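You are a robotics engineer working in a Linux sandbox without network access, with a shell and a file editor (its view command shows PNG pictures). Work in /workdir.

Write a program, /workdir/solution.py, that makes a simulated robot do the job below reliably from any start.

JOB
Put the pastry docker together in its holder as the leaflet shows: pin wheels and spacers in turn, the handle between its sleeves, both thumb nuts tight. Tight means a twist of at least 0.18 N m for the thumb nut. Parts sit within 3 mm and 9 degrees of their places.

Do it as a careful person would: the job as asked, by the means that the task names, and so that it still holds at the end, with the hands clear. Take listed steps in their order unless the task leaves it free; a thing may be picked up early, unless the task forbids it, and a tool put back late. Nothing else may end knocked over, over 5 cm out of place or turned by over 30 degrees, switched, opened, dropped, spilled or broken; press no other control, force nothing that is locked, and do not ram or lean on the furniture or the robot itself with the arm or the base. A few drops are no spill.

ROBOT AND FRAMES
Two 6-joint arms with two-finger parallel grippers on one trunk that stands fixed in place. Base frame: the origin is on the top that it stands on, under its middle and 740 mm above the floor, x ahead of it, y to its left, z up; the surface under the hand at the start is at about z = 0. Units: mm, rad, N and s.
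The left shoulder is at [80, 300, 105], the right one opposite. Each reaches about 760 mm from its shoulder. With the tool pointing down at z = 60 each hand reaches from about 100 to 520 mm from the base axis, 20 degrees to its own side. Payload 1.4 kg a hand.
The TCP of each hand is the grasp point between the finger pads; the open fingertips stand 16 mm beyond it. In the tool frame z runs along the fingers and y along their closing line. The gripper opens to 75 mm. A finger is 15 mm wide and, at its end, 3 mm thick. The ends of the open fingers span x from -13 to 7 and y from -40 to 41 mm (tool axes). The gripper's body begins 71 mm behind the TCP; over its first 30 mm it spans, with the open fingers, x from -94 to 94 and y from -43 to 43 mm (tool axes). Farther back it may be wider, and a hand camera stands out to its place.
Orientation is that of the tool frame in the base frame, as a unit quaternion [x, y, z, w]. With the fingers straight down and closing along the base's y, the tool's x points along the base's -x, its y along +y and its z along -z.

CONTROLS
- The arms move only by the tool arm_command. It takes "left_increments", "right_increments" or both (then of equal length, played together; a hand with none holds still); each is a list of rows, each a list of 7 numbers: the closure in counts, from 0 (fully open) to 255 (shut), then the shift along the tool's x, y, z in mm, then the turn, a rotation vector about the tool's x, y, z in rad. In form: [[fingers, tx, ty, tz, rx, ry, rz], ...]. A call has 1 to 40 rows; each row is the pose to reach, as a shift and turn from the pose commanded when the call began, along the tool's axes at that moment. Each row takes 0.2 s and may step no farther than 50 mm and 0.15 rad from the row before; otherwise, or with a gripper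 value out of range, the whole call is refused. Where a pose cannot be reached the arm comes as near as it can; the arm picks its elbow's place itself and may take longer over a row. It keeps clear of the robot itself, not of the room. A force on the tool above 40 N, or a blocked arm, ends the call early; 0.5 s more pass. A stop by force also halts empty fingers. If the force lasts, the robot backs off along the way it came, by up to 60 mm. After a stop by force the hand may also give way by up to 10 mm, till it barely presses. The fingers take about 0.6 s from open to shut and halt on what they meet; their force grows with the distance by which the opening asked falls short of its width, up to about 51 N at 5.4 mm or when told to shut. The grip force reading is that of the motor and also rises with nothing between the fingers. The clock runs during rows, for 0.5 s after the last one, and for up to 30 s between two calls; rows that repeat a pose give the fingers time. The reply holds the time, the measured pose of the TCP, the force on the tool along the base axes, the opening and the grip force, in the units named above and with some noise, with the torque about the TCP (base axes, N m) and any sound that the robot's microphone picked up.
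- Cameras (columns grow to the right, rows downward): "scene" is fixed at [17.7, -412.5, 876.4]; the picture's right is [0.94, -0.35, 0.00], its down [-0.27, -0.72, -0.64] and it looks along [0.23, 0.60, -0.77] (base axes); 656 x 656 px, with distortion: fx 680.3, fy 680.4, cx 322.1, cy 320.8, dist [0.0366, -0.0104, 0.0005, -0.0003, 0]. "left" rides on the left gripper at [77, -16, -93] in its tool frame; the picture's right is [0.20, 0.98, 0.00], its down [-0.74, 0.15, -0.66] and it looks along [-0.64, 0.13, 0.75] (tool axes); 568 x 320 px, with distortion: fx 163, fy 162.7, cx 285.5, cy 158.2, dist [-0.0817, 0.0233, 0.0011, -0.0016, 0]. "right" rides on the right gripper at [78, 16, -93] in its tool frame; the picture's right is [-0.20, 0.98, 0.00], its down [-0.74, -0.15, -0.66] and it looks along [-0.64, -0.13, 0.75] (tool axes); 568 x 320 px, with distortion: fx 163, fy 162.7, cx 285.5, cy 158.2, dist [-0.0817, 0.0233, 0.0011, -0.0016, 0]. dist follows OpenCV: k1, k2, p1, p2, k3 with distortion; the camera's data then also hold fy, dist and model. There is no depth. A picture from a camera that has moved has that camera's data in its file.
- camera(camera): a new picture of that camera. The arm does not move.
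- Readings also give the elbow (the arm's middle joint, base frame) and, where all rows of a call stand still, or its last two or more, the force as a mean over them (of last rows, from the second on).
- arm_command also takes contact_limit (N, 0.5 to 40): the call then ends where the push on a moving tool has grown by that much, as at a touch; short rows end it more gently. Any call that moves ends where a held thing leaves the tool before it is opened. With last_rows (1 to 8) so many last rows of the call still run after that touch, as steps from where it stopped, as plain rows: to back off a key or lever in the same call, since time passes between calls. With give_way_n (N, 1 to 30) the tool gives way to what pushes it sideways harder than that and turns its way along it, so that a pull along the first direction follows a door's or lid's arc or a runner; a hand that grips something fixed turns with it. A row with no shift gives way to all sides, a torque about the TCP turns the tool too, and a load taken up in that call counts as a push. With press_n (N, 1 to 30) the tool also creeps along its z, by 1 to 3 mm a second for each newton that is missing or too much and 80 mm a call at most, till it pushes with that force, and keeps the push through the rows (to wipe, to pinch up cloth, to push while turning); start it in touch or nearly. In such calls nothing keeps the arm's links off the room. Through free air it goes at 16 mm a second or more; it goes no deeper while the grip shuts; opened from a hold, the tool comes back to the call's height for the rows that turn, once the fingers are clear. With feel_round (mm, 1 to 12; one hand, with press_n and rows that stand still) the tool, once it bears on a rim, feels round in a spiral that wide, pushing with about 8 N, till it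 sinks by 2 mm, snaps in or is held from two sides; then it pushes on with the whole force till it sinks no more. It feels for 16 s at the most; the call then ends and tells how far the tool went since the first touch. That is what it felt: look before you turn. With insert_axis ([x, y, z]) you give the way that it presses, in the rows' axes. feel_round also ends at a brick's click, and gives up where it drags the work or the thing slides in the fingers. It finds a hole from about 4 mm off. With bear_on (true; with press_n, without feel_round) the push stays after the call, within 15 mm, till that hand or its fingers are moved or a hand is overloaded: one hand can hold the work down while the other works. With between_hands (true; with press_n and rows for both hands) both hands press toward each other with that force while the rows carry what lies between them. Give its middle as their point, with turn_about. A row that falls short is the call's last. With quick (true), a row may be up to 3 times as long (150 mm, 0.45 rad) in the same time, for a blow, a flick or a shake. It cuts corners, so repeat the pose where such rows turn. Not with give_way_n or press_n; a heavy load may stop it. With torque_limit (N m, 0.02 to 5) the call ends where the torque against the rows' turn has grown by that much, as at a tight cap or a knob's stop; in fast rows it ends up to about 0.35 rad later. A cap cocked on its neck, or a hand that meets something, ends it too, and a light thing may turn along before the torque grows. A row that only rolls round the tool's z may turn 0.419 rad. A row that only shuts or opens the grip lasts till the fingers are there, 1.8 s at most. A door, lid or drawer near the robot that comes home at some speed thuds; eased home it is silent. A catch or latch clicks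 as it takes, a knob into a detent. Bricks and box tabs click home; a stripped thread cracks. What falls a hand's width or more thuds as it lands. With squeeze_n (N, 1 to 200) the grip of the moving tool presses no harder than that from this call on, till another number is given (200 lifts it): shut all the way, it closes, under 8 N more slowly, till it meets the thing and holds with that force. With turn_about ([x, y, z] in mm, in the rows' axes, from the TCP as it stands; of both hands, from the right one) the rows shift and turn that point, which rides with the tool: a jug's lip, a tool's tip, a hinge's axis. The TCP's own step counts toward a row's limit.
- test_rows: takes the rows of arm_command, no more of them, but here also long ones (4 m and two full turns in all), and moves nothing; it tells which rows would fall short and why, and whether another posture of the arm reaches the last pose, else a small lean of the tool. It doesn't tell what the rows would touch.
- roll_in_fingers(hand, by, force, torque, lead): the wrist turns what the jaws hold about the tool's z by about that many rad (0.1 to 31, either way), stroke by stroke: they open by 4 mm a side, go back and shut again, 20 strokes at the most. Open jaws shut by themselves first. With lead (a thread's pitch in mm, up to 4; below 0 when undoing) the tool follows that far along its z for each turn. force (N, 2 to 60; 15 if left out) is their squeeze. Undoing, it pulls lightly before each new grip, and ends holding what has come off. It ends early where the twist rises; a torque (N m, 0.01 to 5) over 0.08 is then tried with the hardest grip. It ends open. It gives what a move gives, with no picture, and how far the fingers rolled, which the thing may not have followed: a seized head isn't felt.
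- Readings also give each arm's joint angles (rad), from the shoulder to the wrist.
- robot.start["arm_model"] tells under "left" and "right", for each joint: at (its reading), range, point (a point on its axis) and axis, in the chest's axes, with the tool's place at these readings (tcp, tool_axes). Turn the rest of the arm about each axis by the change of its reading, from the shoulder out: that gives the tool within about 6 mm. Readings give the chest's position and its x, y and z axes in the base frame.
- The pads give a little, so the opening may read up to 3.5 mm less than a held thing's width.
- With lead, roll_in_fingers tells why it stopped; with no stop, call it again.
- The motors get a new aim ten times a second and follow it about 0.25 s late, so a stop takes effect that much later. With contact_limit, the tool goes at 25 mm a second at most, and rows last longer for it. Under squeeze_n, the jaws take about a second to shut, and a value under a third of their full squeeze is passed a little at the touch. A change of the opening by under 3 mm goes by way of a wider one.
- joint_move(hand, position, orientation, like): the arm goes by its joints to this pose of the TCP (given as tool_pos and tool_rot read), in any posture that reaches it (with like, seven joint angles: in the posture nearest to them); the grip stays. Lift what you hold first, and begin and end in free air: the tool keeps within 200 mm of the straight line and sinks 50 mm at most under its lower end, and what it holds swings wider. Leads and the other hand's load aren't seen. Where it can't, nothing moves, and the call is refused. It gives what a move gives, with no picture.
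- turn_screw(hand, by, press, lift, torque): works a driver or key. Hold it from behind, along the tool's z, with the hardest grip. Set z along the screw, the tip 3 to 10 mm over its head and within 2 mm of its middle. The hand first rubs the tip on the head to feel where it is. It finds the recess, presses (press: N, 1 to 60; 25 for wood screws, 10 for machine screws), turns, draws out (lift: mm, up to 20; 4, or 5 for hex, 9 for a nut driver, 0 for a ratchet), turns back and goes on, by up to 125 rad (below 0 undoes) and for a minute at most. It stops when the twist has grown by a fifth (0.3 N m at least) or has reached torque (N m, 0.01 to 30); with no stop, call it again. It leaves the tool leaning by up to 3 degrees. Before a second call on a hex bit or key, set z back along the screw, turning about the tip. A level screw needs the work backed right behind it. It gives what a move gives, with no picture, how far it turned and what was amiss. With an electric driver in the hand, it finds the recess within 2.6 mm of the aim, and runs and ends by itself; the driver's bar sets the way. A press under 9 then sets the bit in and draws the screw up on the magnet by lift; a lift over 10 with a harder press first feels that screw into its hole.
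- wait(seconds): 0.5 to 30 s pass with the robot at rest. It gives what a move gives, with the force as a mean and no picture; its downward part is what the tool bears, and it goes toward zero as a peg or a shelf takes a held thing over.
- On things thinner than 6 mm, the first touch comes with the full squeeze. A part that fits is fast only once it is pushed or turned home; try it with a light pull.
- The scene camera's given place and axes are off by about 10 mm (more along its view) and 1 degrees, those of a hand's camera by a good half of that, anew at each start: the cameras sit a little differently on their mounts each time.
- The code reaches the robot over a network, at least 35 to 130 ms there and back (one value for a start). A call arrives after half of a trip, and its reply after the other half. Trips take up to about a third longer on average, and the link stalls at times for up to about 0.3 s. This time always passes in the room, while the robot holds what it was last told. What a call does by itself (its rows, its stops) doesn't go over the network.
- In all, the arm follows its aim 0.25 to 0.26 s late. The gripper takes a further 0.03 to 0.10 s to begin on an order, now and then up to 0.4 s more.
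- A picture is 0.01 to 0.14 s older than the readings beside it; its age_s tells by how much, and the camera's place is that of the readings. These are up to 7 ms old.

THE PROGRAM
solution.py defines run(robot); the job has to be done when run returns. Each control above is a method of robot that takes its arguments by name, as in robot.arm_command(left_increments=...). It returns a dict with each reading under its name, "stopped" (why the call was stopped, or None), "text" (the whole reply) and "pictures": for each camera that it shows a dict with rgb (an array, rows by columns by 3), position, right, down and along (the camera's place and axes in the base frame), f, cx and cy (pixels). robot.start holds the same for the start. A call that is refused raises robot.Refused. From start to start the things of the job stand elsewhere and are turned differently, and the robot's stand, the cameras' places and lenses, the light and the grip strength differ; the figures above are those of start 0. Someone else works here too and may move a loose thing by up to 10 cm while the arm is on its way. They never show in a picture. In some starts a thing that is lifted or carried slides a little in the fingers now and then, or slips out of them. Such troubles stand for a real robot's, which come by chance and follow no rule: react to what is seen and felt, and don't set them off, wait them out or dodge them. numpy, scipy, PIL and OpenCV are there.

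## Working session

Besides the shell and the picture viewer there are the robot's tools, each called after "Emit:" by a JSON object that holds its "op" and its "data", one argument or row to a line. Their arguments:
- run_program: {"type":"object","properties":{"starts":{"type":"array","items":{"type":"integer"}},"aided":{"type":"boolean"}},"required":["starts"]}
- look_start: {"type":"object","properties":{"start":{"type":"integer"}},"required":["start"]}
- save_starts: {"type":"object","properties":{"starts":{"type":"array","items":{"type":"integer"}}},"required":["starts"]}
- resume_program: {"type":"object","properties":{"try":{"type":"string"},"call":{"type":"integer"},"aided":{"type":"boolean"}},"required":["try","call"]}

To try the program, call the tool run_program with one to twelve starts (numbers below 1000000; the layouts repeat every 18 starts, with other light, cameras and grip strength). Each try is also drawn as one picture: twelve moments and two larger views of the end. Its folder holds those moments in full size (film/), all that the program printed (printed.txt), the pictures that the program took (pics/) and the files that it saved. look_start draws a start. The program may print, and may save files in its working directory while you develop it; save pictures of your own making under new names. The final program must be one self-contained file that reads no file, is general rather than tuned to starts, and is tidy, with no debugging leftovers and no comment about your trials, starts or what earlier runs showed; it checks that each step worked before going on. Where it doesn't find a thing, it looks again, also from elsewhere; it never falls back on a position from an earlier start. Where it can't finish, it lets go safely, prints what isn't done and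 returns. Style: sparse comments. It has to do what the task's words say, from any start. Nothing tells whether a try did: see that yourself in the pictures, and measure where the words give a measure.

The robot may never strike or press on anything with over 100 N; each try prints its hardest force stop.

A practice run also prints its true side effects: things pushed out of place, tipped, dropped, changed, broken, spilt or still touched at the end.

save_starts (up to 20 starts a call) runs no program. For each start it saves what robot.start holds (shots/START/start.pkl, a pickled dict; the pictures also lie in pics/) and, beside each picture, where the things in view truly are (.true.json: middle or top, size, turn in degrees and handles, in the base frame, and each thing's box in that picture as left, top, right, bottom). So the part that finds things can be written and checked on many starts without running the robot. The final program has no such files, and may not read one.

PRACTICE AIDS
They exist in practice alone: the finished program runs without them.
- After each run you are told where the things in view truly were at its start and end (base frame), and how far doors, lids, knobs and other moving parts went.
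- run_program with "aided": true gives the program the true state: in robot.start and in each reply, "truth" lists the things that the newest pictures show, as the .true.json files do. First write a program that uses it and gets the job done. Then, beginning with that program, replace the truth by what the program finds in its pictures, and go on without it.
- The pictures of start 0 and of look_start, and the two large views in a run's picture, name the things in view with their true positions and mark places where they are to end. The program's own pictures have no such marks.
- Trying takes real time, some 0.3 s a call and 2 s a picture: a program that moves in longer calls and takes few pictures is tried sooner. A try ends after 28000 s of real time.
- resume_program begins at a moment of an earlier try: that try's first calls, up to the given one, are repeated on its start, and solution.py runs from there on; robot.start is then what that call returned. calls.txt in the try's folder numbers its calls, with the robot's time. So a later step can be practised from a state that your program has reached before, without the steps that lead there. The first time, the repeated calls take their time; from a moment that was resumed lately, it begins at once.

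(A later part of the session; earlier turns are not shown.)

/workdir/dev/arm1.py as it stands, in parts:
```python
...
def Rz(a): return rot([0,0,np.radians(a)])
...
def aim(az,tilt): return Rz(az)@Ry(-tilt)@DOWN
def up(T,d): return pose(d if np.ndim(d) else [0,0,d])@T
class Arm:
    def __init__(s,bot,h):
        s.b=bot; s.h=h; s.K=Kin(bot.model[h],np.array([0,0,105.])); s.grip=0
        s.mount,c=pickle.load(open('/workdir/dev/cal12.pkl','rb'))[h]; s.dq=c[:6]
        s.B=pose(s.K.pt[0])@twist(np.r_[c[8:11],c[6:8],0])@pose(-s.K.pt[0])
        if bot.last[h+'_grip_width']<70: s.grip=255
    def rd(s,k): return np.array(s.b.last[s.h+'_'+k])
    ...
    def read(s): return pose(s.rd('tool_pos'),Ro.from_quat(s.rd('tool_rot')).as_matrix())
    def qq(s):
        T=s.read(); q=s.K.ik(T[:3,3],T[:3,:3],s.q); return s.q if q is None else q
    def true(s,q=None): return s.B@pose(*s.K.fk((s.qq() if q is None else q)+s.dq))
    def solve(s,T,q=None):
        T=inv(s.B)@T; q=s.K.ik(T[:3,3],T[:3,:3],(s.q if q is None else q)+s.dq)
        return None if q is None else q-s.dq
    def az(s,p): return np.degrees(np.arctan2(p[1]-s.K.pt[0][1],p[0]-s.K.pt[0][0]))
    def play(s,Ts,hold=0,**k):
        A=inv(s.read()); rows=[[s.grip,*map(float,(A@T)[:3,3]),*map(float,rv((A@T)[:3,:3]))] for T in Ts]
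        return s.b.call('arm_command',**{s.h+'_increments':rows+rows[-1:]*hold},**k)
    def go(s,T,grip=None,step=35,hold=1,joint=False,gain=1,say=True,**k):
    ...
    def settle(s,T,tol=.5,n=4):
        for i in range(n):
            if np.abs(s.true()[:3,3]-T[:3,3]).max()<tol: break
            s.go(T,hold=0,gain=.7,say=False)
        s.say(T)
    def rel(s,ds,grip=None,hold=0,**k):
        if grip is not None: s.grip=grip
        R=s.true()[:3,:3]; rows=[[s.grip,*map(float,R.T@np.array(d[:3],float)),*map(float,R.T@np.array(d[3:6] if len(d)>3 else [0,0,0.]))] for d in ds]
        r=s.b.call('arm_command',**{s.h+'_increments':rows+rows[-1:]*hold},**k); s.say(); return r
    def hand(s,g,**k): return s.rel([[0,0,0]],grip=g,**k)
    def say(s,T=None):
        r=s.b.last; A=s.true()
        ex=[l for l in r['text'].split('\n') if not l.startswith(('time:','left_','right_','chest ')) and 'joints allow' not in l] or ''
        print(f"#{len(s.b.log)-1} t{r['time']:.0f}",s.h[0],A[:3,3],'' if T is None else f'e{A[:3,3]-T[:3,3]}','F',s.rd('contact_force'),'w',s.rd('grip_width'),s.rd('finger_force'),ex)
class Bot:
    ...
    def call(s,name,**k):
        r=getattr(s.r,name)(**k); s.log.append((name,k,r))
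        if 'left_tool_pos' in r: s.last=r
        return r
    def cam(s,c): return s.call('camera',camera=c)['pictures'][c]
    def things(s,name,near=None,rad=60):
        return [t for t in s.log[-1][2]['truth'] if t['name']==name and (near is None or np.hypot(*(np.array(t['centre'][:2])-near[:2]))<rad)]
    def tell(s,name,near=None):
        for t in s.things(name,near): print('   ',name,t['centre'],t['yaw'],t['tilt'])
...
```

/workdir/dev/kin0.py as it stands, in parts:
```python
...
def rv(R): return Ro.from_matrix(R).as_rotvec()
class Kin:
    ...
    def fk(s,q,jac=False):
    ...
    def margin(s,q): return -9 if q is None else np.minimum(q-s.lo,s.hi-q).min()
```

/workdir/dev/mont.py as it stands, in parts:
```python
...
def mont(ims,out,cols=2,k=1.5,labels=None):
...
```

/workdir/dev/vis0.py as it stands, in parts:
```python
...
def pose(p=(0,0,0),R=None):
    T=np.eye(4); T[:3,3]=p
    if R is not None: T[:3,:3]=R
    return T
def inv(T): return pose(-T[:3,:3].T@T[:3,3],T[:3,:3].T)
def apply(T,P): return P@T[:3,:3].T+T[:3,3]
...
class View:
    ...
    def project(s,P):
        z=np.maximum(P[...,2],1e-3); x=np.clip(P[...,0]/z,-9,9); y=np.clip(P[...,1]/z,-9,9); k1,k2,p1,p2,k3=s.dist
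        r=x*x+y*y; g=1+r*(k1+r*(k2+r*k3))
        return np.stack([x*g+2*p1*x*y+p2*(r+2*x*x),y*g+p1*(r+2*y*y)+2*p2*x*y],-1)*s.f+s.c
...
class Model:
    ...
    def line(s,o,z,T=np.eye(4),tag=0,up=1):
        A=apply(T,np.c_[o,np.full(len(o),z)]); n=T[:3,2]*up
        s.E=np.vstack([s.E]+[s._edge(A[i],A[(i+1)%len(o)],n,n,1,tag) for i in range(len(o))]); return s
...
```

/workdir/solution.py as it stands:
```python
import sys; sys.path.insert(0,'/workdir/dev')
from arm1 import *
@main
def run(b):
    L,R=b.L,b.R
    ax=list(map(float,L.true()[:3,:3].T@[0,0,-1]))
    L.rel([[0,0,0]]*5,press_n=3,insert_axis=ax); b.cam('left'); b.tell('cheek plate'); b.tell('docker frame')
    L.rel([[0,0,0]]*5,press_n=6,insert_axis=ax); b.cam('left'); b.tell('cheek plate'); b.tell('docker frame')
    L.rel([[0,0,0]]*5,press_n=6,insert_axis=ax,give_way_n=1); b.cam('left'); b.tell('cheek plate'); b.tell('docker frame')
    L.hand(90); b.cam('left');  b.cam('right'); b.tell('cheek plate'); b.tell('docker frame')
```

Emit:
{"op": "resume_program", "data": {
  "try": "015_start12",
  "call": 284,
  "aided": true
}}

```text
start 12: the program ran to its end; ended at 349 s after 9 calls; force stops 0; side effects: none; picture: runs/016_start12/film.png
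truly, at the start (base frame, mm): docker frame middle [437.0, -329.0, 24.0], turned -180.0 degrees; pin wheel middle [263.0, 105.0, 7.0], turned 105.0 degrees; spacer ring middle [152.0, 52.0, 6.0], turned 36.0 degrees; pin wheel middle [263.0, 195.0, 7.0], turned 113.0 degrees; spacer ring middle [212.0, -23.0, 6.0], turned -69.0 degrees; pin wheel middle [183.0, 323.0, 7.0], turned 122.0 degrees; spacer ring middle [122.0, 122.0, 6.0], turned 68.0 degrees; pin wheel middle [378.0, 257.0, 7.0], turned 82.0 degrees; spacer ring middle [452.0, 134.0, 6.0], turned 170.0 degrees; pin wheel middle [361.0, 157.0, 7.0], turned -180.0 degrees; long sleeve middle [379.0, -50.0, 24.0], turned 80.0 degrees; long sleeve middle [460.0, -166.0, 24.0], turned 17.0 degrees; docker handle middle [281.0, -251.0, 12.0], turned 95.0 degrees; cheek plate middle [372.0, 32.0, 16.0], turned -110.0 degrees; thumb nut middle [450.0, -94.0, 7.0], turned 72.0 degrees; thumb nut middle [328.0, -75.0, 7.0], turned 128.0 degrees
truly, at the end (base frame, mm): docker frame middle [281.0, -30.0, 86.0], turned -90.0 degrees; pin wheel middle [263.0, 107.0, 7.0], turned 104.0 degrees; spacer ring middle [152.0, 52.0, 6.0], turned 36.0 degrees; pin wheel middle [262.0, 195.0, 7.0], turned 113.0 degrees; spacer ring middle [212.0, -23.0, 6.0], turned -69.0 degrees; pin wheel middle [183.0, 323.0, 7.0], turned 122.0 degrees; spacer ring middle [122.0, 122.0, 6.0], turned 68.0 degrees; pin wheel middle [378.0, 257.0, 7.0], turned 82.0 degrees; spacer ring middle [452.0, 134.0, 6.0], turned 170.0 degrees; pin wheel middle [361.0, 156.0, 7.0], turned -180.0 degrees; long sleeve middle [281.0, -58.0, 51.0], turned 91.0 degrees; long sleeve middle [281.0, -58.0, 124.0], turned 48.0 degrees; docker handle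 middle [282.0, -117.0, 85.0], turned -90.0 degrees; cheek plate middle [281.0, -30.0, 152.0], turned -90.0 degrees; thumb nut middle [450.0, -94.0, 7.0], turned 72.0 degrees; thumb nut middle [328.0, -75.0, 7.0], turned 128.0 degrees
#1 t344 l [279.3 -28.2 166.5]  F [ 2.1 -2.3  1. ] w 29.2 50.1 
    cheek plate [281.0, -29.0, 158.0] -90.0 0
    docker frame [281.0, -30.0, 86.0] -90.0 0
#3 t346 l [279.  -29.8 159.1]  F [ 3.3 -1.5  8.9] w 29.2 49.8 
    cheek plate [281.0, -30.0, 152.0] -90.0 1
    docker frame [281.0, -30.0, 86.0] -90.0 0
#5 t348 l [279.2 -29.7 158.8]  F [-3.5  5.3  3.7] w 29.2 49.8 
    cheek plate [281.0, -30.0, 152.0] -90.0 1
    docker frame [281.0, -30.0, 86.0] -90.0 0
#7 t349 l [279.1 -29.9 156.2]  F [-0.3  1.   3.1] w 48.3 0.0 
    cheek plate [281.0, -30.0, 152.0] -90.0 0
    docker frame [281.0, -30.0, 86.0] -90.0 0
```

```bash
cd /workdir/dev; tail -1 ../runs/016_start12/calls.txt; cat > e11.py <<'E'
import sys; sys.path.insert(0,'/workdir/dev')
from arm1 import *
A=np.array([280.9,-58,0])
@main
def run(b):
    L,R=b.L,b.R
    L.rel([[0,0,30]]); L.go(pose([200,150,190],aim(-40,25)),joint=True)
    R.go(pose([250,-250,170],aim(20,20)),joint=True)
    P=[450,-94]; G=pose([0,0,7],aim(0,30))@pose([-1,0,-10.5]); H0=pose([*P,0],Rz(10)); T=H0@G
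    R.go(pose([420,-200,140],aim(10,30)),joint=True)
    R.go(up(T,70),grip=90,say=False); R.go(up(T,8),say=False); R.settle(up(T,8),.8,2); R.go(T,say=False); R.settle(T,.6,3); R.hand(255); b.cam('right'); b.tell('thumb nut',P)
    G=inv(H0)@R.true(); R.go(up(T,100)); b.cam('right'); b.tell('thumb nut',P)
    R.go(pose([400,-150,200],aim(20,30)),joint=True)
    at=lambda z,a:pose(A+[0,0,z],Rz(R.az(A)+a))@G
    R.go(at(178,50)); R.go(at(168,50),say=False); R.settle(at(168,50),.4); b.cam('right'); b.tell('thumb nut',A)
    L.go(pose([200,30,165],aim(-50,55)),joint=True,grip=0); b.cam('left'); b.tell('thumb nut',A)
    ax=list(map(float,R.true()[:3,:3].T@[0,0,-1]))
    R.rel([[0,0,0]]*5,press_n=3,insert_axis=ax); b.cam('left'); b.tell('thumb nut',A); b.tell('docker frame')
    pickle.dump(G,open('/workdir/dev/G.pkl','wb'))
    for a in range(-90,91,15): print(a,R.K.margin(R.solve(at(165,a),R.K.q0)).round(2),end='; ')
E
cp e11.py ../solution.py
```

```text
293 349.4 s camera
```

Emit:
{"op": "resume_program", "data": {
  "try": "016_start12",
  "call": 291,
  "aided": true
}}

```text
start 12: the program ran to its end; ended at 385 s after 28 calls; force stops 0; side effects: dock nut0 is still touched; picture: runs/017_start12/film.png
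truly, at the start (base frame, mm): docker frame middle [437.0, -329.0, 24.0], turned -180.0 degrees; pin wheel middle [263.0, 105.0, 7.0], turned 105.0 degrees; spacer ring middle [152.0, 52.0, 6.0], turned 36.0 degrees; pin wheel middle [263.0, 195.0, 7.0], turned 113.0 degrees; spacer ring middle [212.0, -23.0, 6.0], turned -69.0 degrees; pin wheel middle [183.0, 323.0, 7.0], turned 122.0 degrees; spacer ring middle [122.0, 122.0, 6.0], turned 68.0 degrees; pin wheel middle [378.0, 257.0, 7.0], turned 82.0 degrees; spacer ring middle [452.0, 134.0, 6.0], turned 170.0 degrees; pin wheel middle [361.0, 157.0, 7.0], turned -180.0 degrees; long sleeve middle [379.0, -50.0, 24.0], turned 80.0 degrees; long sleeve middle [460.0, -166.0, 24.0], turned 17.0 degrees; docker handle middle [281.0, -251.0, 12.0], turned 95.0 degrees; cheek plate middle [372.0, 32.0, 16.0], turned -110.0 degrees; thumb nut middle [450.0, -94.0, 7.0], turned 72.0 degrees; thumb nut middle [328.0, -75.0, 7.0], turned 128.0 degrees
truly, at the end (base frame, mm): docker frame middle [281.0, -30.0, 86.0], turned -90.0 degrees; pin wheel middle [263.0, 107.0, 7.0], turned 104.0 degrees; spacer ring middle [152.0, 52.0, 6.0], turned 36.0 degrees; pin wheel middle [262.0, 195.0, 7.0], turned 113.0 degrees; spacer ring middle [212.0, -23.0, 6.0], turned -69.0 degrees; pin wheel middle [183.0, 323.0, 7.0], turned 122.0 degrees; spacer ring middle [122.0, 122.0, 6.0], turned 68.0 degrees; pin wheel middle [378.0, 257.0, 7.0], turned 82.0 degrees; spacer ring middle [452.0, 134.0, 6.0], turned 170.0 degrees; pin wheel middle [361.0, 156.0, 7.0], turned -180.0 degrees; long sleeve middle [281.0, -58.0, 51.0], turned 91.0 degrees; long sleeve middle [281.0, -58.0, 124.0], turned 48.0 degrees; docker handle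 middle [282.0, -117.0, 85.0], turned -90.0 degrees; cheek plate middle [203.0, 149.0, 3.0], turned -40.0 degrees; thumb nut middle [281.0, -57.0, 170.0], turned 160.0 degrees; thumb nut middle [328.0, -75.0, 7.0], turned 128.0 degrees
#1 t350 l [279.6 -28.2 184.9]  F [-1.7  1.6 -3. ] w 29.3 50.7 
#2 t354 l [201.1 149.4 190.7] e[ 1.1 -0.6  0.7] F [-2.1 -0.2 -4.2] w 29.3 49.9 
#3 t357 r [ 250.4 -249.4  169.8] e[ 0.4  0.6 -0.2] F [-1.5 -0.6 -2.4] w 74.9 0.0 
#4 t360 r [ 418.2 -201.1  140.3] e[-1.8 -1.1  0.3] F [-2.8 -1.1 -0.5] w 74.9 0.1 
#8 t364 r [445.7 -95.2  24. ] e[-0.  -0.4 -0.6] F [ 2.9  2.1 -0.2] w 48.8 0.1 
#12 t368 r [446.2 -95.   16.9] e[ 0.5 -0.3  0.3] F [3.4 3.3 0.8] w 48.8 0.1 
#13 t369 r [446.2 -95.2  16.2]  F [-0.7 -0.1 -0.1] w 24.6 49.4 
    thumb nut [450.0, -95.0, 7.0] 72.0 0
#15 t371 r [445.3 -95.5 114.2] e[-0.3 -0.7 -2.4] F [6.5 2.9 1.7] w 24.6 50.1 
    thumb nut [450.0, -96.0, 104.0] 73.0 0
#17 t373 r [ 400.8 -148.1  201.9] e[0.8 1.9 1.9] F [3.  1.5 2.3] w 24.6 49.8 
#18 t376 r [280.9 -63.1 194.5] e[-1.1 -1.2  0.2] F [ 1.5 -0.4  0.2] w 24.6 50.1 
#23 t380 r [282.1 -61.8 184.2] e[0.2 0.1 0. ] F [4.  2.3 2.2] w 24.6 49.7 
    thumb nut [281.0, -57.0, 174.0] 160.0 0
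    thumb nut [328.0, -75.0, 7.0] 128.0 0
#25 t383 l [198.7  28.  164.3] e[-1.3 -2.  -0.7] F [ 0.8 -1.5  2. ] w 74.9 0.1 ['heard: thud']
    thumb nut [281.0, -57.0, 174.0] 160.0 0
    thumb nut [328.0, -75.0, 7.0] 128.0 0
#27 t385 r [281.5 -62.  179.6]  F [0.3 0.2 1.6] w 24.6 49.9 
    thumb nut [281.0, -57.0, 170.0] 160.0 0
    thumb nut [328.0, -75.0, 7.0] 128.0 0
    docker frame [281.0, -30.0, 86.0] -90.0 0
-90 -0.14; -75 0.03; -60 0.2; -45 0.34; -30 0.44; -15 0.51; 0 0.53; 15 0.5; 30 0.43; 45 0.32; 60 0.18; 75 0.01; 90 -0.16;
```

```bash
cd /workdir/dev; python3 - <<'E'
s=open('e11.py').read()
s=s[:s.index('    for a in range(-90,91,15)')]
s+='''    z=(inv(G).T@np.zeros(4))[0]
    def turn(a0,a1,z,**k):
        n=int(abs(a1-a0)/8)+1; Q=[R.qq()]
        for i in range(n): Q.append(R.solve(at(z,a0+(a1-a0)*(i+1)/n),Q[-1]))
        R.play([pose(*R.K.fk(q)) for q in Q[1:]],1,**k); R.say(at(z,a1)); print('    torque',R.rd('wrist_torque')*100)
    for i in range(4):
        z=(R.true()@inv(G))[2,3]; ax=list(map(float,R.true()[:3,:3].T@[0,0,-1]))
        turn(50,-50,z,press_n=2,insert_axis=ax); b.cam('left'); b.tell('thumb nut',A[:2]+[-20,0]); b.tell('docker frame')
        z=(R.true()@inv(G))[2,3]
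        R.hand(130); b.cam('left'); b.tell('thumb nut',A[:2]+[-20,0])
        turn(-50,50,z); R.settle(at(z,50),.7,2); R.hand(255); b.cam('right'); b.tell('thumb nut',A[:2]+[-20,0]); b.tell('docker frame')
'''
open('e12.py','w').write(s)
E
cp e12.py ../solution.py
```

```text
(no output)
```

Emit:
{"op": "resume_program", "data": {
  "try": "016_start12",
  "call": 293,
  "aided": true
}}

```text
start 12: the program ran to its end; ended at 423 s after 57 calls; force stops 0; side effects: dock nut0 is still touched; picture: runs/018_start12/film.png
truly, at the start (base frame, mm): docker frame middle [437.0, -329.0, 24.0], turned -180.0 degrees; pin wheel middle [263.0, 105.0, 7.0], turned 105.0 degrees; spacer ring middle [152.0, 52.0, 6.0], turned 36.0 degrees; pin wheel middle [263.0, 195.0, 7.0], turned 113.0 degrees; spacer ring middle [212.0, -23.0, 6.0], turned -69.0 degrees; pin wheel middle [183.0, 323.0, 7.0], turned 122.0 degrees; spacer ring middle [122.0, 122.0, 6.0], turned 68.0 degrees; pin wheel middle [378.0, 257.0, 7.0], turned 82.0 degrees; spacer ring middle [452.0, 134.0, 6.0], turned 170.0 degrees; pin wheel middle [361.0, 157.0, 7.0], turned -180.0 degrees; long sleeve middle [379.0, -50.0, 24.0], turned 80.0 degrees; long sleeve middle [460.0, -166.0, 24.0], turned 17.0 degrees; docker handle middle [281.0, -251.0, 12.0], turned 95.0 degrees; cheek plate middle [372.0, 32.0, 16.0], turned -110.0 degrees; thumb nut middle [450.0, -94.0, 7.0], turned 72.0 degrees; thumb nut middle [328.0, -75.0, 7.0], turned 128.0 degrees
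truly, at the end (base frame, mm): docker frame middle [281.0, -30.0, 86.0], turned -91.0 degrees; pin wheel middle [263.0, 107.0, 7.0], turned 104.0 degrees; spacer ring middle [152.0, 52.0, 6.0], turned 36.0 degrees; pin wheel middle [262.0, 195.0, 7.0], turned 113.0 degrees; spacer ring middle [212.0, -23.0, 6.0], turned -69.0 degrees; pin wheel middle [183.0, 323.0, 7.0], turned 122.0 degrees; spacer ring middle [122.0, 122.0, 6.0], turned 68.0 degrees; pin wheel middle [378.0, 257.0, 7.0], turned 82.0 degrees; spacer ring middle [452.0, 134.0, 6.0], turned 170.0 degrees; pin wheel middle [361.0, 156.0, 7.0], turned -180.0 degrees; long sleeve middle [280.0, -59.0, 51.0], turned 90.0 degrees; long sleeve middle [280.0, -58.0, 124.0], turned 47.0 degrees; docker handle middle [280.0, -117.0, 85.0], turned -91.0 degrees; cheek plate middle [200.0, 150.0, 3.0], turned -39.0 degrees; thumb nut middle [280.0, -58.0, 166.0], turned 123.0 degrees; thumb nut middle [328.0, -75.0, 7.0], turned 128.0 degrees
 -2.8  5.1] w 25.0 50.6 
    torque [9. 3. 3.]
    thumb nut [281.0, -58.0, 167.0] 61.0 0
    docker frame [281.0, -30.0, 86.0] -91.0 0
#26 t385 r [276.4 -58.1 173.2]  F [-1.6 -1.4  0.5] w 36.9 0.1 
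    thumb nut [281.0, -58.0, 167.0] 61.0 0
#28 t389 r [280.2 -61.5 175.2] e[-0.7  0.8 -0.7] F [-3.2 -1.3 -1.3] w 36.9 0.1 
    torque [ 1. -6.  0.]
#29 t390 r [281.2 -61.7 176.3] e[0.3 0.6 0.3] F [-5.8 -1.4 -3.6] w 36.9 0.0 
#30 t390 r [281.4 -61.6 176.4]  F [-0.8  0.   0.6] w 24.5 49.6 
    thumb nut [280.0, -58.0, 167.0] 61.0 0
    docker frame [281.0, -30.0, 86.0] -91.0 0
#32 t394 r [277.  -58.2 174.9] e[ 0.3 -1.  -1.5] F [-0.8 -2.7  6.6] w 24.5 49.7 
    torque [-20.  26.   7.]
    thumb nut [279.0, -60.0, 167.0] -39.0 1
    docker frame [280.0, -31.0, 87.0] -91.0 1
#34 t395 r [276.6 -58.2 172.1]  F [-2.3 -1.8 -1.7] w 36.6 0.1 
    thumb nut [281.0, -58.0, 166.0] -39.0 0
#36 t399 r [280.7 -61.6 174.5] e[-0.2  0.7 -0.5] F [0.7 0.9 1.5] w 36.6 0.0 
    torque [-2. -4.  3.]
#37 t400 r [280.9 -62.5 174.5] e[ 0.  -0.1 -0.4] F [-1.9 -0.6 -1.4] w 36.6 0.2 
#38 t401 r [280.9 -62.  174.6]  F [-0.2  0.2  0.4] w 24.2 50.2 
    thumb nut [280.0, -58.0, 167.0] -39.0 0
    docker frame [280.0, -30.0, 86.0] -91.0 0
#40 t404 r [277.6 -56.2 172.9] e[ 0.9  1.  -1.7] F [-1.  -3.7  6.7] w 24.3 50.0 
    torque [13. 24.  4.]
    thumb nut [281.0, -58.0, 166.0] -138.0 0
    docker frame [281.0, -30.0, 86.0] -90.0 0
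#42 t406 r [276.4 -56.9 170.4]  F [ 0.  -1.7  1.3] w 36.4 0.1 
    thumb nut [281.0, -58.0, 166.0] -138.0 0
#44 t409 r [281.1 -62.8 170.4] e[ 0.2 -0.5 -2.5] F [-4.8 -2.  -3.3] w 36.4 0.1 
    torque [ 0. -4. -2.]
#46 t411 r [280.3 -62.  173. ] e[-0.6  0.3  0.1] F [-0.3  0.   0. ] w 36.4 0.0 
#47 t412 r [280.1 -61.6 173. ]  F [2.5 1.5 2.8] w 24.6 49.5 
    thumb nut [279.0, -58.0, 166.0] -138.0 1
    docker frame [280.0, -30.0, 86.0] -90.0 1
#49 t416 r [278.1 -57.1 171.7] e[ 1.4  0.1 -1.4] F [-1.7 -1.9  5.3] w 24.6 49.5 
    torque [-15.   0.   4.]
    thumb nut [281.0, -58.0, 166.0] 123.0 0
    docker frame [281.0, -30.0, 86.0] -91.0 0
#51 t417 r [278.  -57.7 169.4]  F [-0.1 -0.6  1.5] w 36.6 0.0 
    thumb nut [281.0, -58.0, 166.0] 123.0 0
#53 t420 r [277.9 -62.3 170.1] e[-3.   0.  -1.6] F [-1.6  0.   0. ] w 36.6 0.0 
    torque [-5.  5. -5.]
#55 t422 r [281.2 -62.  171.4] e[ 0.3  0.3 -0.3] F [-3.2 -1.7 -2.1] w 36.6 0.0 
#56 t423 r [280.8 -61.7 171.6]  F [1. 1. 2.] w 24.5 50.7 
    thumb nut [280.0, -58.0, 166.0] 123.0 0
    docker frame [281.0, -30.0, 86.0] -91.0 0
```

```bash
cd /workdir/dev; python3 - <<'E'
s=open('arm1.py').read()
s=s.replace("if bot.last[h+'_grip_width']<70: s.grip=255","s.grip=255 if bot.last[h+'_finger_force']>5 else int(np.clip((75-bot.last[h+'_grip_width'])*3.4,0,255))")
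open('arm1.py','w').write(s)
s=open('e11.py').read()
s=s[:s.index('    for a in range(-90,91,15)')]
s+='''    def turn(a0,a1,z,z1,step=8,**k):
        n=int(abs(a1-a0)/step)+1; Q=[R.qq()]
        for i in range(n): Q.append(R.solve(at(z+(z1-z)*(i+1)/n,a0+(a1-a0)*(i+1)/n),Q[-1]))
        R.play([pose(*R.K.fk(q)) for q in Q[1:]],0,**k); R.say(at(z1,a1)); print('    torque',R.rd('wrist_torque')*100,np.degrees(rv(R.true()[:3,:3]@at(z1,a1)[:3,:3].T)))
    z=(R.true()@inv(G))[2,3]; ax=list(map(float,R.true()[:3,:3].T@[0,0,-1]))
    turn(50,-55,z,z,press_n=2,insert_axis=ax); b.cam('left'); b.tell('thumb nut',A[:2]+[-20,0]); z=160
    for i in range(18):
        R.hand(135); turn(-55,55,z+1,z+1,step=24,quick=True); R.settle(at(z,55),1.,1); R.hand(255,squeeze_n=15)
        turn(55,-55,z,z-.4,torque_limit=.25); z=max(154,z-.38); b.cam('left'); b.tell('thumb nut',A[:2]+[-20,0]); b.tell('docker frame')
        if b.log[-2][2]['stopped']: break
'''
open('e12.py','w').write(s)
E
cp e12.py ../solution.py
```

```text
(no output)
```

Emit:
{"op": "resume_program", "data": {
  "try": "016_start12",
  "call": 293,
  "aided": true
}}

```text
start 12: the program ran to its end; ended at 543 s after 132 calls; force stops 0; side effects: dock nut0 is still touched; picture: runs/019_start12/film.png
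truly, at the start (base frame, mm): docker frame middle [437.0, -329.0, 24.0], turned -180.0 degrees; pin wheel middle [263.0, 105.0, 7.0], turned 105.0 degrees; spacer ring middle [152.0, 52.0, 6.0], turned 36.0 degrees; pin wheel middle [263.0, 195.0, 7.0], turned 113.0 degrees; spacer ring middle [212.0, -23.0, 6.0], turned -69.0 degrees; pin wheel middle [183.0, 323.0, 7.0], turned 122.0 degrees; spacer ring middle [122.0, 122.0, 6.0], turned 68.0 degrees; pin wheel middle [378.0, 257.0, 7.0], turned 82.0 degrees; spacer ring middle [452.0, 134.0, 6.0], turned 170.0 degrees; pin wheel middle [361.0, 157.0, 7.0], turned -180.0 degrees; long sleeve middle [379.0, -50.0, 24.0], turned 80.0 degrees; long sleeve middle [460.0, -166.0, 24.0], turned 17.0 degrees; docker handle middle [281.0, -251.0, 12.0], turned 95.0 degrees; cheek plate middle [372.0, 32.0, 16.0], turned -110.0 degrees; thumb nut middle [450.0, -94.0, 7.0], turned 72.0 degrees; thumb nut middle [328.0, -75.0, 7.0], turned 128.0 degrees
truly, at the end (base frame, mm): docker frame middle [281.0, -30.0, 86.0], turned -91.0 degrees; pin wheel middle [263.0, 107.0, 7.0], turned 104.0 degrees; spacer ring middle [152.0, 52.0, 6.0], turned 36.0 degrees; pin wheel middle [262.0, 195.0, 7.0], turned 113.0 degrees; spacer ring middle [212.0, -23.0, 6.0], turned -69.0 degrees; pin wheel middle [183.0, 323.0, 7.0], turned 122.0 degrees; spacer ring middle [122.0, 122.0, 6.0], turned 68.0 degrees; pin wheel middle [378.0, 257.0, 7.0], turned 82.0 degrees; spacer ring middle [452.0, 134.0, 6.0], turned 170.0 degrees; pin wheel middle [361.0, 156.0, 7.0], turned -180.0 degrees; long sleeve middle [280.0, -59.0, 51.0], turned 90.0 degrees; long sleeve middle [281.0, -58.0, 124.0], turned 46.0 degrees; docker handle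 middle [280.0, -118.0, 85.0], turned -91.0 degrees; cheek plate middle [282.0, -31.0, 152.0], turned -91.0 degrees; thumb nut middle [281.0, -59.0, 161.0], turned -115.0 degrees; thumb nut middle [328.0, -75.0, 7.0], turned 128.0 degrees
62.9 171.9] e[-0.  -0.6  1. ] F [-0.8 -0.5  0.1] w 35.0 0.0 
#106 t504 r [282.4 -62.9 171.7]  F [-2.  -1.   0.2] w 25.5 11.6 
#107 t507 r [276.9 -56.8 171.4] e[0.2 0.2 0.9] F [-1.1 -2.9 -1.1] w 25.4 11.8 
    torque [-4.  5.  7.] [-0.1 -0.3  0.5]
    thumb nut [281.0, -59.0, 163.0] -38.0 0
    docker frame [281.0, -31.0, 86.0] -91.0 0
#109 t508 r [276.8 -56.6 171.1]  F [-0.1 -1.1  1. ] w 35.3 0.1 
#110 t510 r [281.  -61.8 171.6] e[-0.4  0.4  0.1] F [-3.7 -2.8 -2.7] w 35.3 0.1 
    torque [ 0. -8. -5.] [-0.1  0.2 -0. ]
#111 t511 r [280.9 -62.4 170.6] e[-0.4 -0.1  0.1] F [-0.1  0.7  1.1] w 35.3 0.0 
#112 t512 r [281.9 -61.5 170.8]  F [ 0.   0.4 -0.6] w 25.2 10.2 
#113 t516 r [277.8 -57.  170.1] e[ 1. -0.  0.] F [-1.1 -3.5  0.3] w 25.1 8.7 
    torque [-7.  0. 13.] [ 0.4 -0.6  0.2]
    thumb nut [281.0, -59.0, 162.0] -147.0 0
    docker frame [281.0, -30.0, 86.0] -91.0 0
#115 t517 r [276.8 -57.6 169.7]  F [-0.6 -2.6 -2. ] w 34.9 0.0 
#116 t519 r [281.  -63.2 171.7] e[-0.3 -0.9  0.6] F [-1.4  0.  -0.6] w 34.9 0.1 
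    torque [-8. -5. -5.] [-0.1  0.1 -0.7]
#117 t520 r [281.4 -62.4 170.7] e[ 0.1 -0.1  0.6] F [-5.3 -1.7 -4.1] w 34.9 0.1 
#118 t521 r [281.  -61.8 170.6]  F [ 0.7 -1.4 -0.7] w 24.9 10.4 
#119 t525 r [277.6 -56.9 170.2] e[0.8 0.1 0.5] F [-1.3 -3.  -0.7] w 24.9 10.2 
    torque [-8. -2.  7.] [ 0.1 -0.2  0.5]
    thumb nut [281.0, -59.0, 162.0] 103.0 0
    docker frame [281.0, -30.0, 86.0] -91.0 0
#121 t526 r [277.6 -57.7 169.1]  F [0.  1.1 0.6] w 35.0 0.0 
#122 t528 r [279.  -62.2 169.6] e[-2.4  0.1 -1.2] F [-4.  -0.6 -2.9] w 35.0 0.1 
    torque [-1. -8. -9.] [-0.1  0.3 -0.5]
#123 t528 r [281.3 -62.5 169.6] e[-0.  -0.2 -0.2] F [-1.9 -1.  -1.5] w 35.0 0.1 
#124 t530 r [281.5 -61.3 169.3]  F [1.5 1.2 0.4] w 25.4 11.5 
#125 t534 r [275.6 -56.2 169.3] e[-1.2  0.8 -0.1] F [-1.  -3.8 -3.8] w 25.3 11.1 
    torque [4. 6. 7.] [0.1 0.7 0.1]
    thumb nut [278.0, -58.0, 162.0] -6.0 1
    docker frame [280.0, -30.0, 86.0] -91.0 1
#127 t535 r [275.8 -56.6 169.5]  F [ 0.4  1.3 -0.3] w 35.5 0.0 
#128 t537 r [282.8 -63.3 172. ] e[ 1.5 -1.   1.2] F [-3.  -1.1 -2.5] w 35.5 0.1 
    torque [-1. -7. -7.] [-0.1 -0.5 -0.2]
#129 t538 r [281.4 -63.  170.9] e[ 0.1 -0.8  1.1] F [3.1 2.1 1.6] w 35.5 0.0 
#130 t539 r [281.2 -62.3 170.6]  F [-0.4  1.6  2. ] w 25.3 9.1 
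#131 t543 r [276.7 -56.4 170.5] e[-0.1  0.6  1.1] F [2.2 2.5 2.3] w 24.9 13.9 
    torque [ 2. -3. 13.] [ 0.4 -0.   0.2]
    thumb nut [281.0, -59.0, 161.0] -115.0 0
    docker frame [281.0, -30.0, 86.0] -91.0 0
```

```bash
cd /workdir/dev; tail -1 ../runs/019_start12/calls.txt; grep -A2 torque ../runs/019_start12/printed.txt | grep -v '^#\|--' | awk 'NR%1==0' | grep -B1 'thumb' | grep -v '\-\-' | paste - - | cut -c1-140;  cat > e13.py <<'E'
import sys; sys.path.insert(0,'/workdir/dev')
from arm1 import *
A=np.array([280.9,-58,0])
@main
def run(b):
    L,R=b.L,b.R; G=pickle.load(open('/workdir/dev/G.pkl','rb'))
    at=lambda z,a:pose(A+[0,0,z],Rz(R.az(A)+a))@G
    def turn(a0,a1,z,z1,step=8,**k):
        n=int(abs(a1-a0)/step)+1; Q=[R.qq()]
        for i in range(n): Q.append(R.solve(at(z+(z1-z)*(i+1)/n,a0+(a1-a0)*(i+1)/n),Q[-1]))
        R.play([pose(*R.K.fk(q)) for q in Q[1:]],0,**k); R.say(at(z1,a1)); print('    torque',R.rd('wrist_torque')*100,np.degrees(rv(R.true()[:3,:3]@at(z1,a1)[:3,:3].T)))
    z=154; a=-55
    for i in range(5):
        R.hand(135); turn(a,55,z+1,z+1,step=24,quick=True); R.settle(at(z,55),1.,1); R.hand(255,squeeze_n=15)
        turn(55,-55,z,z,torque_limit=.25); b.cam('left'); b.tell('thumb nut',A[:2]+[-20,0]); b.tell('docker frame')
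        a=np.degrees(rv((R.true()@inv(at(z,0)))[:3,:3]))[2]
        if b.log[-2][2]['stopped']: break
'''
E
sed -i '$d' e13.py; cp e13.py ../solution.py
```

```text
425 543.0 s camera
    torque [-15.   5.  10.] [ 0.2 -0.5  0.7]	    thumb nut [281.0, -59.0, 167.0] 56.0 0
    torque [ 7. -2.  5.] [-0.1  0.1  0.1]	    thumb nut [281.0, -58.0, 166.0] -53.0 0
    torque [ 2. -7.  9.] [ 0.3 -0.2  0.3]	    thumb nut [281.0, -58.0, 166.0] -163.0 0
    torque [-1.  3. 10.] [-0.   0.   0.2]	    thumb nut [281.0, -58.0, 166.0] 87.0 0
    torque [ 5. -4.  3.] [0.  0.1 0.2]	    thumb nut [280.0, -58.0, 166.0] -22.0 0
    torque [-7. 10. 10.] [ 0.2 -0.8  0.5]	    thumb nut [280.0, -60.0, 165.0] -132.0 1
    torque [0. 0. 9.] [ 0.3 -0.2  0.3]	    thumb nut [280.0, -59.0, 165.0] 118.0 0
    torque [-6.  1.  5.] [ 0.2 -0.2  0.6]	    thumb nut [281.0, -59.0, 165.0] 9.0 0
    torque [-9. -1.  5.] [-0.1 -0.2  0.6]	    thumb nut [282.0, -59.0, 164.0] -100.0 0
    torque [-3.  5.  7.] [ 0.3 -0.2  0.3]	    thumb nut [280.0, -59.0, 164.0] 150.0 0
    torque [2. 6. 6.] [ 0.2 -0.2  0.7]	    thumb nut [281.0, -59.0, 164.0] 41.0 0
    torque [3. 3. 7.] [0.1 0.  0.4]	    thumb nut [280.0, -58.0, 163.0] -69.0 0
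    torque [0. 4. 7.] [0.2 0.1 0.3]	    thumb nut [280.0, -59.0, 163.0] -178.0 0
    torque [0. 8. 9.] [0.2 0.1 0.3]	    thumb nut [281.0, -59.0, 163.0] 72.0 0
    torque [-4.  5.  7.] [-0.1 -0.3  0.5]	    thumb nut [281.0, -59.0, 163.0] -38.0 0
    torque [-7.  0. 13.] [ 0.4 -0.6  0.2]	    thumb nut [281.0, -59.0, 162.0] -147.0 0
    torque [-8. -2.  7.] [ 0.1 -0.2  0.5]	    thumb nut [281.0, -59.0, 162.0] 103.0 0
    torque [4. 6. 7.] [0.1 0.7 0.1]	    thumb nut [278.0, -58.0, 162.0] -6.0 1
    torque [ 2. -3. 13.] [ 0.4 -0.   0.2]	    thumb nut [281.0, -59.0, 161.0] -115.0 0grep: warning: stray \ before -
```

Emit:
{"op": "resume_program", "data": {
  "try": "019_start12",
  "call": 425,
  "aided": true
}}

```text
start 12: the program ran to its end; ended at 551 s after 6 calls; force stops 0; side effects: dock nut0 is still touched; picture: runs/020_start12/film.png
truly, at the start (base frame, mm): docker frame middle [437.0, -329.0, 24.0], turned -180.0 degrees; pin wheel middle [263.0, 105.0, 7.0], turned 105.0 degrees; spacer ring middle [152.0, 52.0, 6.0], turned 36.0 degrees; pin wheel middle [263.0, 195.0, 7.0], turned 113.0 degrees; spacer ring middle [212.0, -23.0, 6.0], turned -69.0 degrees; pin wheel middle [183.0, 323.0, 7.0], turned 122.0 degrees; spacer ring middle [122.0, 122.0, 6.0], turned 68.0 degrees; pin wheel middle [378.0, 257.0, 7.0], turned 82.0 degrees; spacer ring middle [452.0, 134.0, 6.0], turned 170.0 degrees; pin wheel middle [361.0, 157.0, 7.0], turned -180.0 degrees; long sleeve middle [379.0, -50.0, 24.0], turned 80.0 degrees; long sleeve middle [460.0, -166.0, 24.0], turned 17.0 degrees; docker handle middle [281.0, -251.0, 12.0], turned 95.0 degrees; cheek plate middle [372.0, 32.0, 16.0], turned -110.0 degrees; thumb nut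 middle [450.0, -94.0, 7.0], turned 72.0 degrees; thumb nut middle [328.0, -75.0, 7.0], turned 128.0 degrees
truly, at the end (base frame, mm): docker frame middle [280.0, -30.0, 86.0], turned -89.0 degrees; pin wheel middle [263.0, 107.0, 7.0], turned 104.0 degrees; spacer ring middle [152.0, 52.0, 6.0], turned 36.0 degrees; pin wheel middle [262.0, 195.0, 7.0], turned 113.0 degrees; spacer ring middle [212.0, -23.0, 6.0], turned -69.0 degrees; pin wheel middle [183.0, 323.0, 7.0], turned 122.0 degrees; spacer ring middle [122.0, 122.0, 6.0], turned 68.0 degrees; pin wheel middle [378.0, 257.0, 7.0], turned 82.0 degrees; spacer ring middle [452.0, 134.0, 6.0], turned 170.0 degrees; pin wheel middle [361.0, 156.0, 7.0], turned -180.0 degrees; long sleeve middle [281.0, -58.0, 51.0], turned 92.0 degrees; long sleeve middle [281.0, -58.0, 124.0], turned 46.0 degrees; docker handle middle [282.0, -117.0, 85.0], turned -89.0 degrees; cheek plate middle [280.0, -30.0, 152.0], turned -89.0 degrees; thumb nut middle [280.0, -58.0, 161.0], turned 149.0 degrees; thumb nut middle [328.0, -75.0, 7.0], turned 128.0 degrees
#1 t542 r [277.4 -57.2 171. ]  F [1.3 2.4 0.6] w 35.7 0.0 
#2 t544 r [280.6 -61.3 169.6] e[-0.7  1.  -1.2] F [-4.2 -3.  -4. ] w 35.7 0.0 
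    torque [ 8. -1.  2.] [ 0.   0.2 -0.4]
#3 t545 r [281.3 -62.4 169.9] e[-0.  -0.1  0.1] F [-0.4  0.2 -1.5] w 35.7 0.1 
#4 t546 r [281.5 -62.3 170.1]  F [-2.5 -0.6  0.4] w 25.1 13.8 
#5 t551 r [277.5 -57.1 169.9] e[ 0.7 -0.1  0.1] F [1.9 3.1 1.6] w 25.1 13.9 ['stopped in row 14 (right hand): the torque grew by the amount asked; the commanded pose is now the measured one']
    torque [-5.  0. -7.] [-0.1  0.3 11.8]
    thumb nut [280.0, -58.0, 161.0] 149.0 0
    docker frame [280.0, -30.0, 86.0] -89.0 0
```

```bash
cd /workdir/dev; tail -1 ../runs/020_start12/calls.txt; cat > e14.py <<'E'
import sys; sys.path.insert(0,'/workdir/dev')
from arm1 import *
A=np.array([280.9,-58,0])
@main
def run(b):
    L,R=b.L,b.R; G=pickle.load(open('/workdir/dev/G.pkl','rb'))
    at=lambda z,a:pose(A+[0,0,z],Rz(R.az(A)+a))@G
    def turn(a0,a1,z,z1,step=8,**k):
        n=int(abs(a1-a0)/step)+1; Q=[R.qq()]
        for i in range(n): Q.append(R.solve(at(z+(z1-z)*(i+1)/n,a0+(a1-a0)*(i+1)/n),Q[-1]))
        R.play([pose(*R.K.fk(q)) for q in Q[1:]],0,**k)
    z=154; ang=lambda:np.degrees(rv((R.true()@inv(at(z,0)))[:3,:3]))[2]
    R.hand(135); turn(ang(),30,z+1,z+1,step=24,quick=True); R.settle(at(z,30),1.,1); R.hand(255,squeeze_n=200)
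    for i in range(22):
        Rm=R.true()[:3,:3]; c=apply(inv(G),np.zeros(3))
        r=b.call('arm_command',right_increments=[[255,0,0,0,*map(float,Rm.T@[0,0,-np.radians(2.5)])]]*3,turn_about=list(map(float,c)))
        b.cam('left'); print(i,'ang %.1f'%ang(),'tq',R.rd('wrist_torque')*100,[(t['yaw'],t['centre']) for t in b.things('thumb nut',A[:2]+[-20,0])+b.things('docker frame')],R.rd('grip_width'),[l for l in r['text'].split('\n') if 'heard' in l or 'stop' in l])
E
cp e14.py ../solution.py
```

```text
431 550.9 s camera
```

Emit:
{"op": "resume_program", "data": {
  "try": "020_start12",
  "call": 431,
  "aided": true
}}

```text
start 12: the program ran to its end; ended at 585 s after 48 calls; force stops 0; side effects: dock nut0 is still touched; picture: runs/021_start12/film.png
truly, at the start (base frame, mm): docker frame middle [437.0, -329.0, 24.0], turned -180.0 degrees; pin wheel middle [263.0, 105.0, 7.0], turned 105.0 degrees; spacer ring middle [152.0, 52.0, 6.0], turned 36.0 degrees; pin wheel middle [263.0, 195.0, 7.0], turned 113.0 degrees; spacer ring middle [212.0, -23.0, 6.0], turned -69.0 degrees; pin wheel middle [183.0, 323.0, 7.0], turned 122.0 degrees; spacer ring middle [122.0, 122.0, 6.0], turned 68.0 degrees; pin wheel middle [378.0, 257.0, 7.0], turned 82.0 degrees; spacer ring middle [452.0, 134.0, 6.0], turned 170.0 degrees; pin wheel middle [361.0, 157.0, 7.0], turned -180.0 degrees; long sleeve middle [379.0, -50.0, 24.0], turned 80.0 degrees; long sleeve middle [460.0, -166.0, 24.0], turned 17.0 degrees; docker handle middle [281.0, -251.0, 12.0], turned 95.0 degrees; cheek plate middle [372.0, 32.0, 16.0], turned -110.0 degrees; thumb nut middle [450.0, -94.0, 7.0], turned 72.0 degrees; thumb nut middle [328.0, -75.0, 7.0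], turned 128.0 degrees
truly, at the end (base frame, mm): docker frame middle [279.0, -30.0, 86.0], turned -91.0 degrees; pin wheel middle [263.0, 107.0, 7.0], turned 104.0 degrees; spacer ring middle [152.0, 52.0, 6.0], turned 36.0 degrees; pin wheel middle [262.0, 195.0, 7.0], turned 113.0 degrees; spacer ring middle [212.0, -23.0, 6.0], turned -69.0 degrees; pin wheel middle [183.0, 323.0, 7.0], turned 122.0 degrees; spacer ring middle [122.0, 122.0, 6.0], turned 68.0 degrees; pin wheel middle [378.0, 257.0, 7.0], turned 82.0 degrees; spacer ring middle [452.0, 134.0, 6.0], turned 170.0 degrees; pin wheel middle [361.0, 156.0, 7.0], turned -180.0 degrees; long sleeve middle [279.0, -58.0, 51.0], turned 90.0 degrees; long sleeve middle [278.0, -58.0, 125.0], turned 44.0 degrees; docker handle middle [278.0, -117.0, 86.0], turned -91.0 degrees; cheek plate middle [277.0, -30.0, 152.0], turned -91.0 degrees; thumb nut middle [277.0, -58.0, 161.0], turned 116.0 degrees; thumb nut middle [328.0, -75.0, 7.0], turned 128.0 degrees
#1 t552 r [276.8 -56.6 169.9]  F [1.2 1.7 0.9] w 35.3 0.1 
#3 t554 r [279.9 -61.8 170.2] e[0.5 0.2 0.4] F [-1.3 -1.8 -2.3] w 35.3 0.1 
#4 t555 r [280.1 -61.9 170.2]  F [-1.1 -1.3  0.1] w 24.7 49.7 
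0 ang 28.1 tq [16.  2. 18.] [(148.0, [280.0, -58.0, 161.0]), (-90.0, [281.0, -30.0, 86.0])] 24.7 []
1 ang 26.2 tq [-12.  14.  21.] [(146.0, [280.0, -58.0, 161.0]), (-91.0, [281.0, -30.0, 86.0])] 24.7 []
2 ang 24.1 tq [11. 13. 27.] [(144.0, [280.0, -58.0, 161.0]), (-91.0, [281.0, -30.0, 86.0])] 24.5 []
3 ang 21.6 tq [11. 16. 27.] [(142.0, [280.0, -58.0, 161.0]), (-91.0, [281.0, -30.0, 86.0])] 24.5 []
4 ang 19.3 tq [-15.  24.  37.] [(140.0, [279.0, -58.0, 161.0]), (-91.0, [281.0, -30.0, 86.0])] 24.5 []
5 ang 17.0 tq [-17.  16.  37.] [(138.0, [279.0, -58.0, 161.0]), (-91.0, [280.0, -30.0, 86.0])] 24.5 []
6 ang 14.8 tq [-3.  8. 43.] [(137.0, [279.0, -58.0, 161.0]), (-91.0, [280.0, -30.0, 86.0])] 24.5 []
7 ang 12.7 tq [-8. 16. 44.] [(135.0, [279.0, -58.0, 161.0]), (-91.0, [280.0, -30.0, 86.0])] 24.5 []
8 ang 10.2 tq [-21.  15.  51.] [(133.0, [279.0, -58.0, 161.0]), (-91.0, [280.0, -30.0, 86.0])] 24.4 []
9 ang 7.8 tq [ 8.  3. 50.] [(132.0, [279.0, -58.0, 161.0]), (-91.0, [280.0, -30.0, 86.0])] 24.4 []
10 ang 5.5 tq [-11.  11.  58.] [(130.0, [279.0, -58.0, 161.0]), (-91.0, [280.0, -30.0, 86.0])] 24.4 []
11 ang 3.3 tq [-5. 20. 62.] [(128.0, [279.0, -58.0, 161.0]), (-91.0, [280.0, -30.0, 86.0])] 24.4 []
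12 ang 0.8 tq [12.  9. 60.] [(126.0, [279.0, -58.0, 161.0]), (-91.0, [280.0, -30.0, 86.0])] 24.4 []
13 ang -1.2 tq [-11.   7.  70.] [(125.0, [279.0, -58.0, 161.0]), (-91.0, [280.0, -30.0, 86.0])] 24.5 []
14 ang -3.6 tq [-1.  6. 67.] [(123.0, [279.0, -58.0, 161.0]), (-91.0, [280.0, -30.0, 86.0])] 24.5 []
15 ang -5.8 tq [16.  0. 77.] [(121.0, [279.0, -58.0, 161.0]), (-91.0, [280.0, -30.0, 86.0])] 24.5 []
16 ang -8.1 tq [13.  7. 78.] [(119.0, [279.0, -58.0, 161.0]), (-91.0, [280.0, -30.0, 86.0])] 24.5 []
17 ang -10.3 tq [-11.  11.  82.] [(118.0, [279.0, -58.0, 161.0]), (-91.0, [280.0, -30.0, 86.0])] 24.3 []
18 ang -13.0 tq [10. 12. 85.] [(117.0, [278.0, -58.0, 161.0]), (-91.0, [280.0, -30.0, 86.0])] 24.6 []
19 ang -15.3 tq [-10.  13.  81.] [(116.0, [278.0, -58.0, 161.0]), (-91.0, [280.0, -30.0, 86.0])] 24.7 []
20 ang -18.6 tq [-13.  11.  69.] [(116.0, [278.0, -58.0, 161.0]), (-91.0, [280.0, -30.0, 86.0])] 24.7 []
21 ang -21.4 tq [-5. 12. 67.] [(116.0, [277.0, -58.0, 161.0]), (-91.0, [279.0, -30.0, 86.0])] 25.0 []
```

```bash
cd /workdir/dev; cat > ortho0.py <<'E'
import pickle,cv2,json,glob
from vis0 import *
from mont import mont
ims=[]
X,Y=np.meshgrid(np.arange(800,-100,-2.5),np.arange(950,-750,-2.5),indexing='ij')
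seen={}
for s in range(18):
    S=pickle.load(open(f'../shots/{s}/start.pkl','rb')); v=View(S['pictures']['scene'])
    uv=v.project(apply(inv(v.T),np.stack([X,Y,0*X],-1))).astype(np.float32)
    im=cv2.remap(v.rgb[:,:,::-1],uv[...,0],uv[...,1],cv2.INTER_LINEAR).copy()
    for x in(0,500): cv2.line(im,(0,int((800-x)/2.5)),(680,int((800-x)/2.5)),(0,255,0))
    for y in(-600,-300,0,300,600): cv2.line(im,(int((950-y)/2.5),0),(int((950-y)/2.5),360),(0,255,0))
    ims.append(im)
    for f in glob.glob(f'../shots/{s}/pics/*.true.json'):
        for t in json.load(open(f))['things']: seen[t['name']]=(t['size'],t['foot_top_z'])
mont(ims,'../v/a.png',3,.95,list(range(18))); print(seen)
E
python3 ortho0.py
```

```text
{'docker frame': ([86.0, 30.0, 158.0], [9.0, 39.0]), 'pin wheel': ([54.0, 54.0, 14.0], [0.0, 14.0]), 'spacer ring': ([22.0, 22.0, 12.0], [0.0, 12.0]), 'long sleeve': ([23.0, 23.0, 48.0], [0.0, 48.0]), 'docker handle': ([142.0, 25.0, 25.0], [0.0, 25.0]), 'cheek plate': ([86.0, 30.0, 5.0], [13.0, 18.0]), 'thumb nut': ([26.0, 26.0, 14.0], [0.0, 14.0]), 'drying board': ([120.0, 110.0, 19.0], [0.0, 19.0]), 'cocoa dough coil': ([43.0, 43.0, 28.0], [8.0, 36.0]), 'cube tin': ([64.0, 56.0, 56.0], [0.0, 56.0])}
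```

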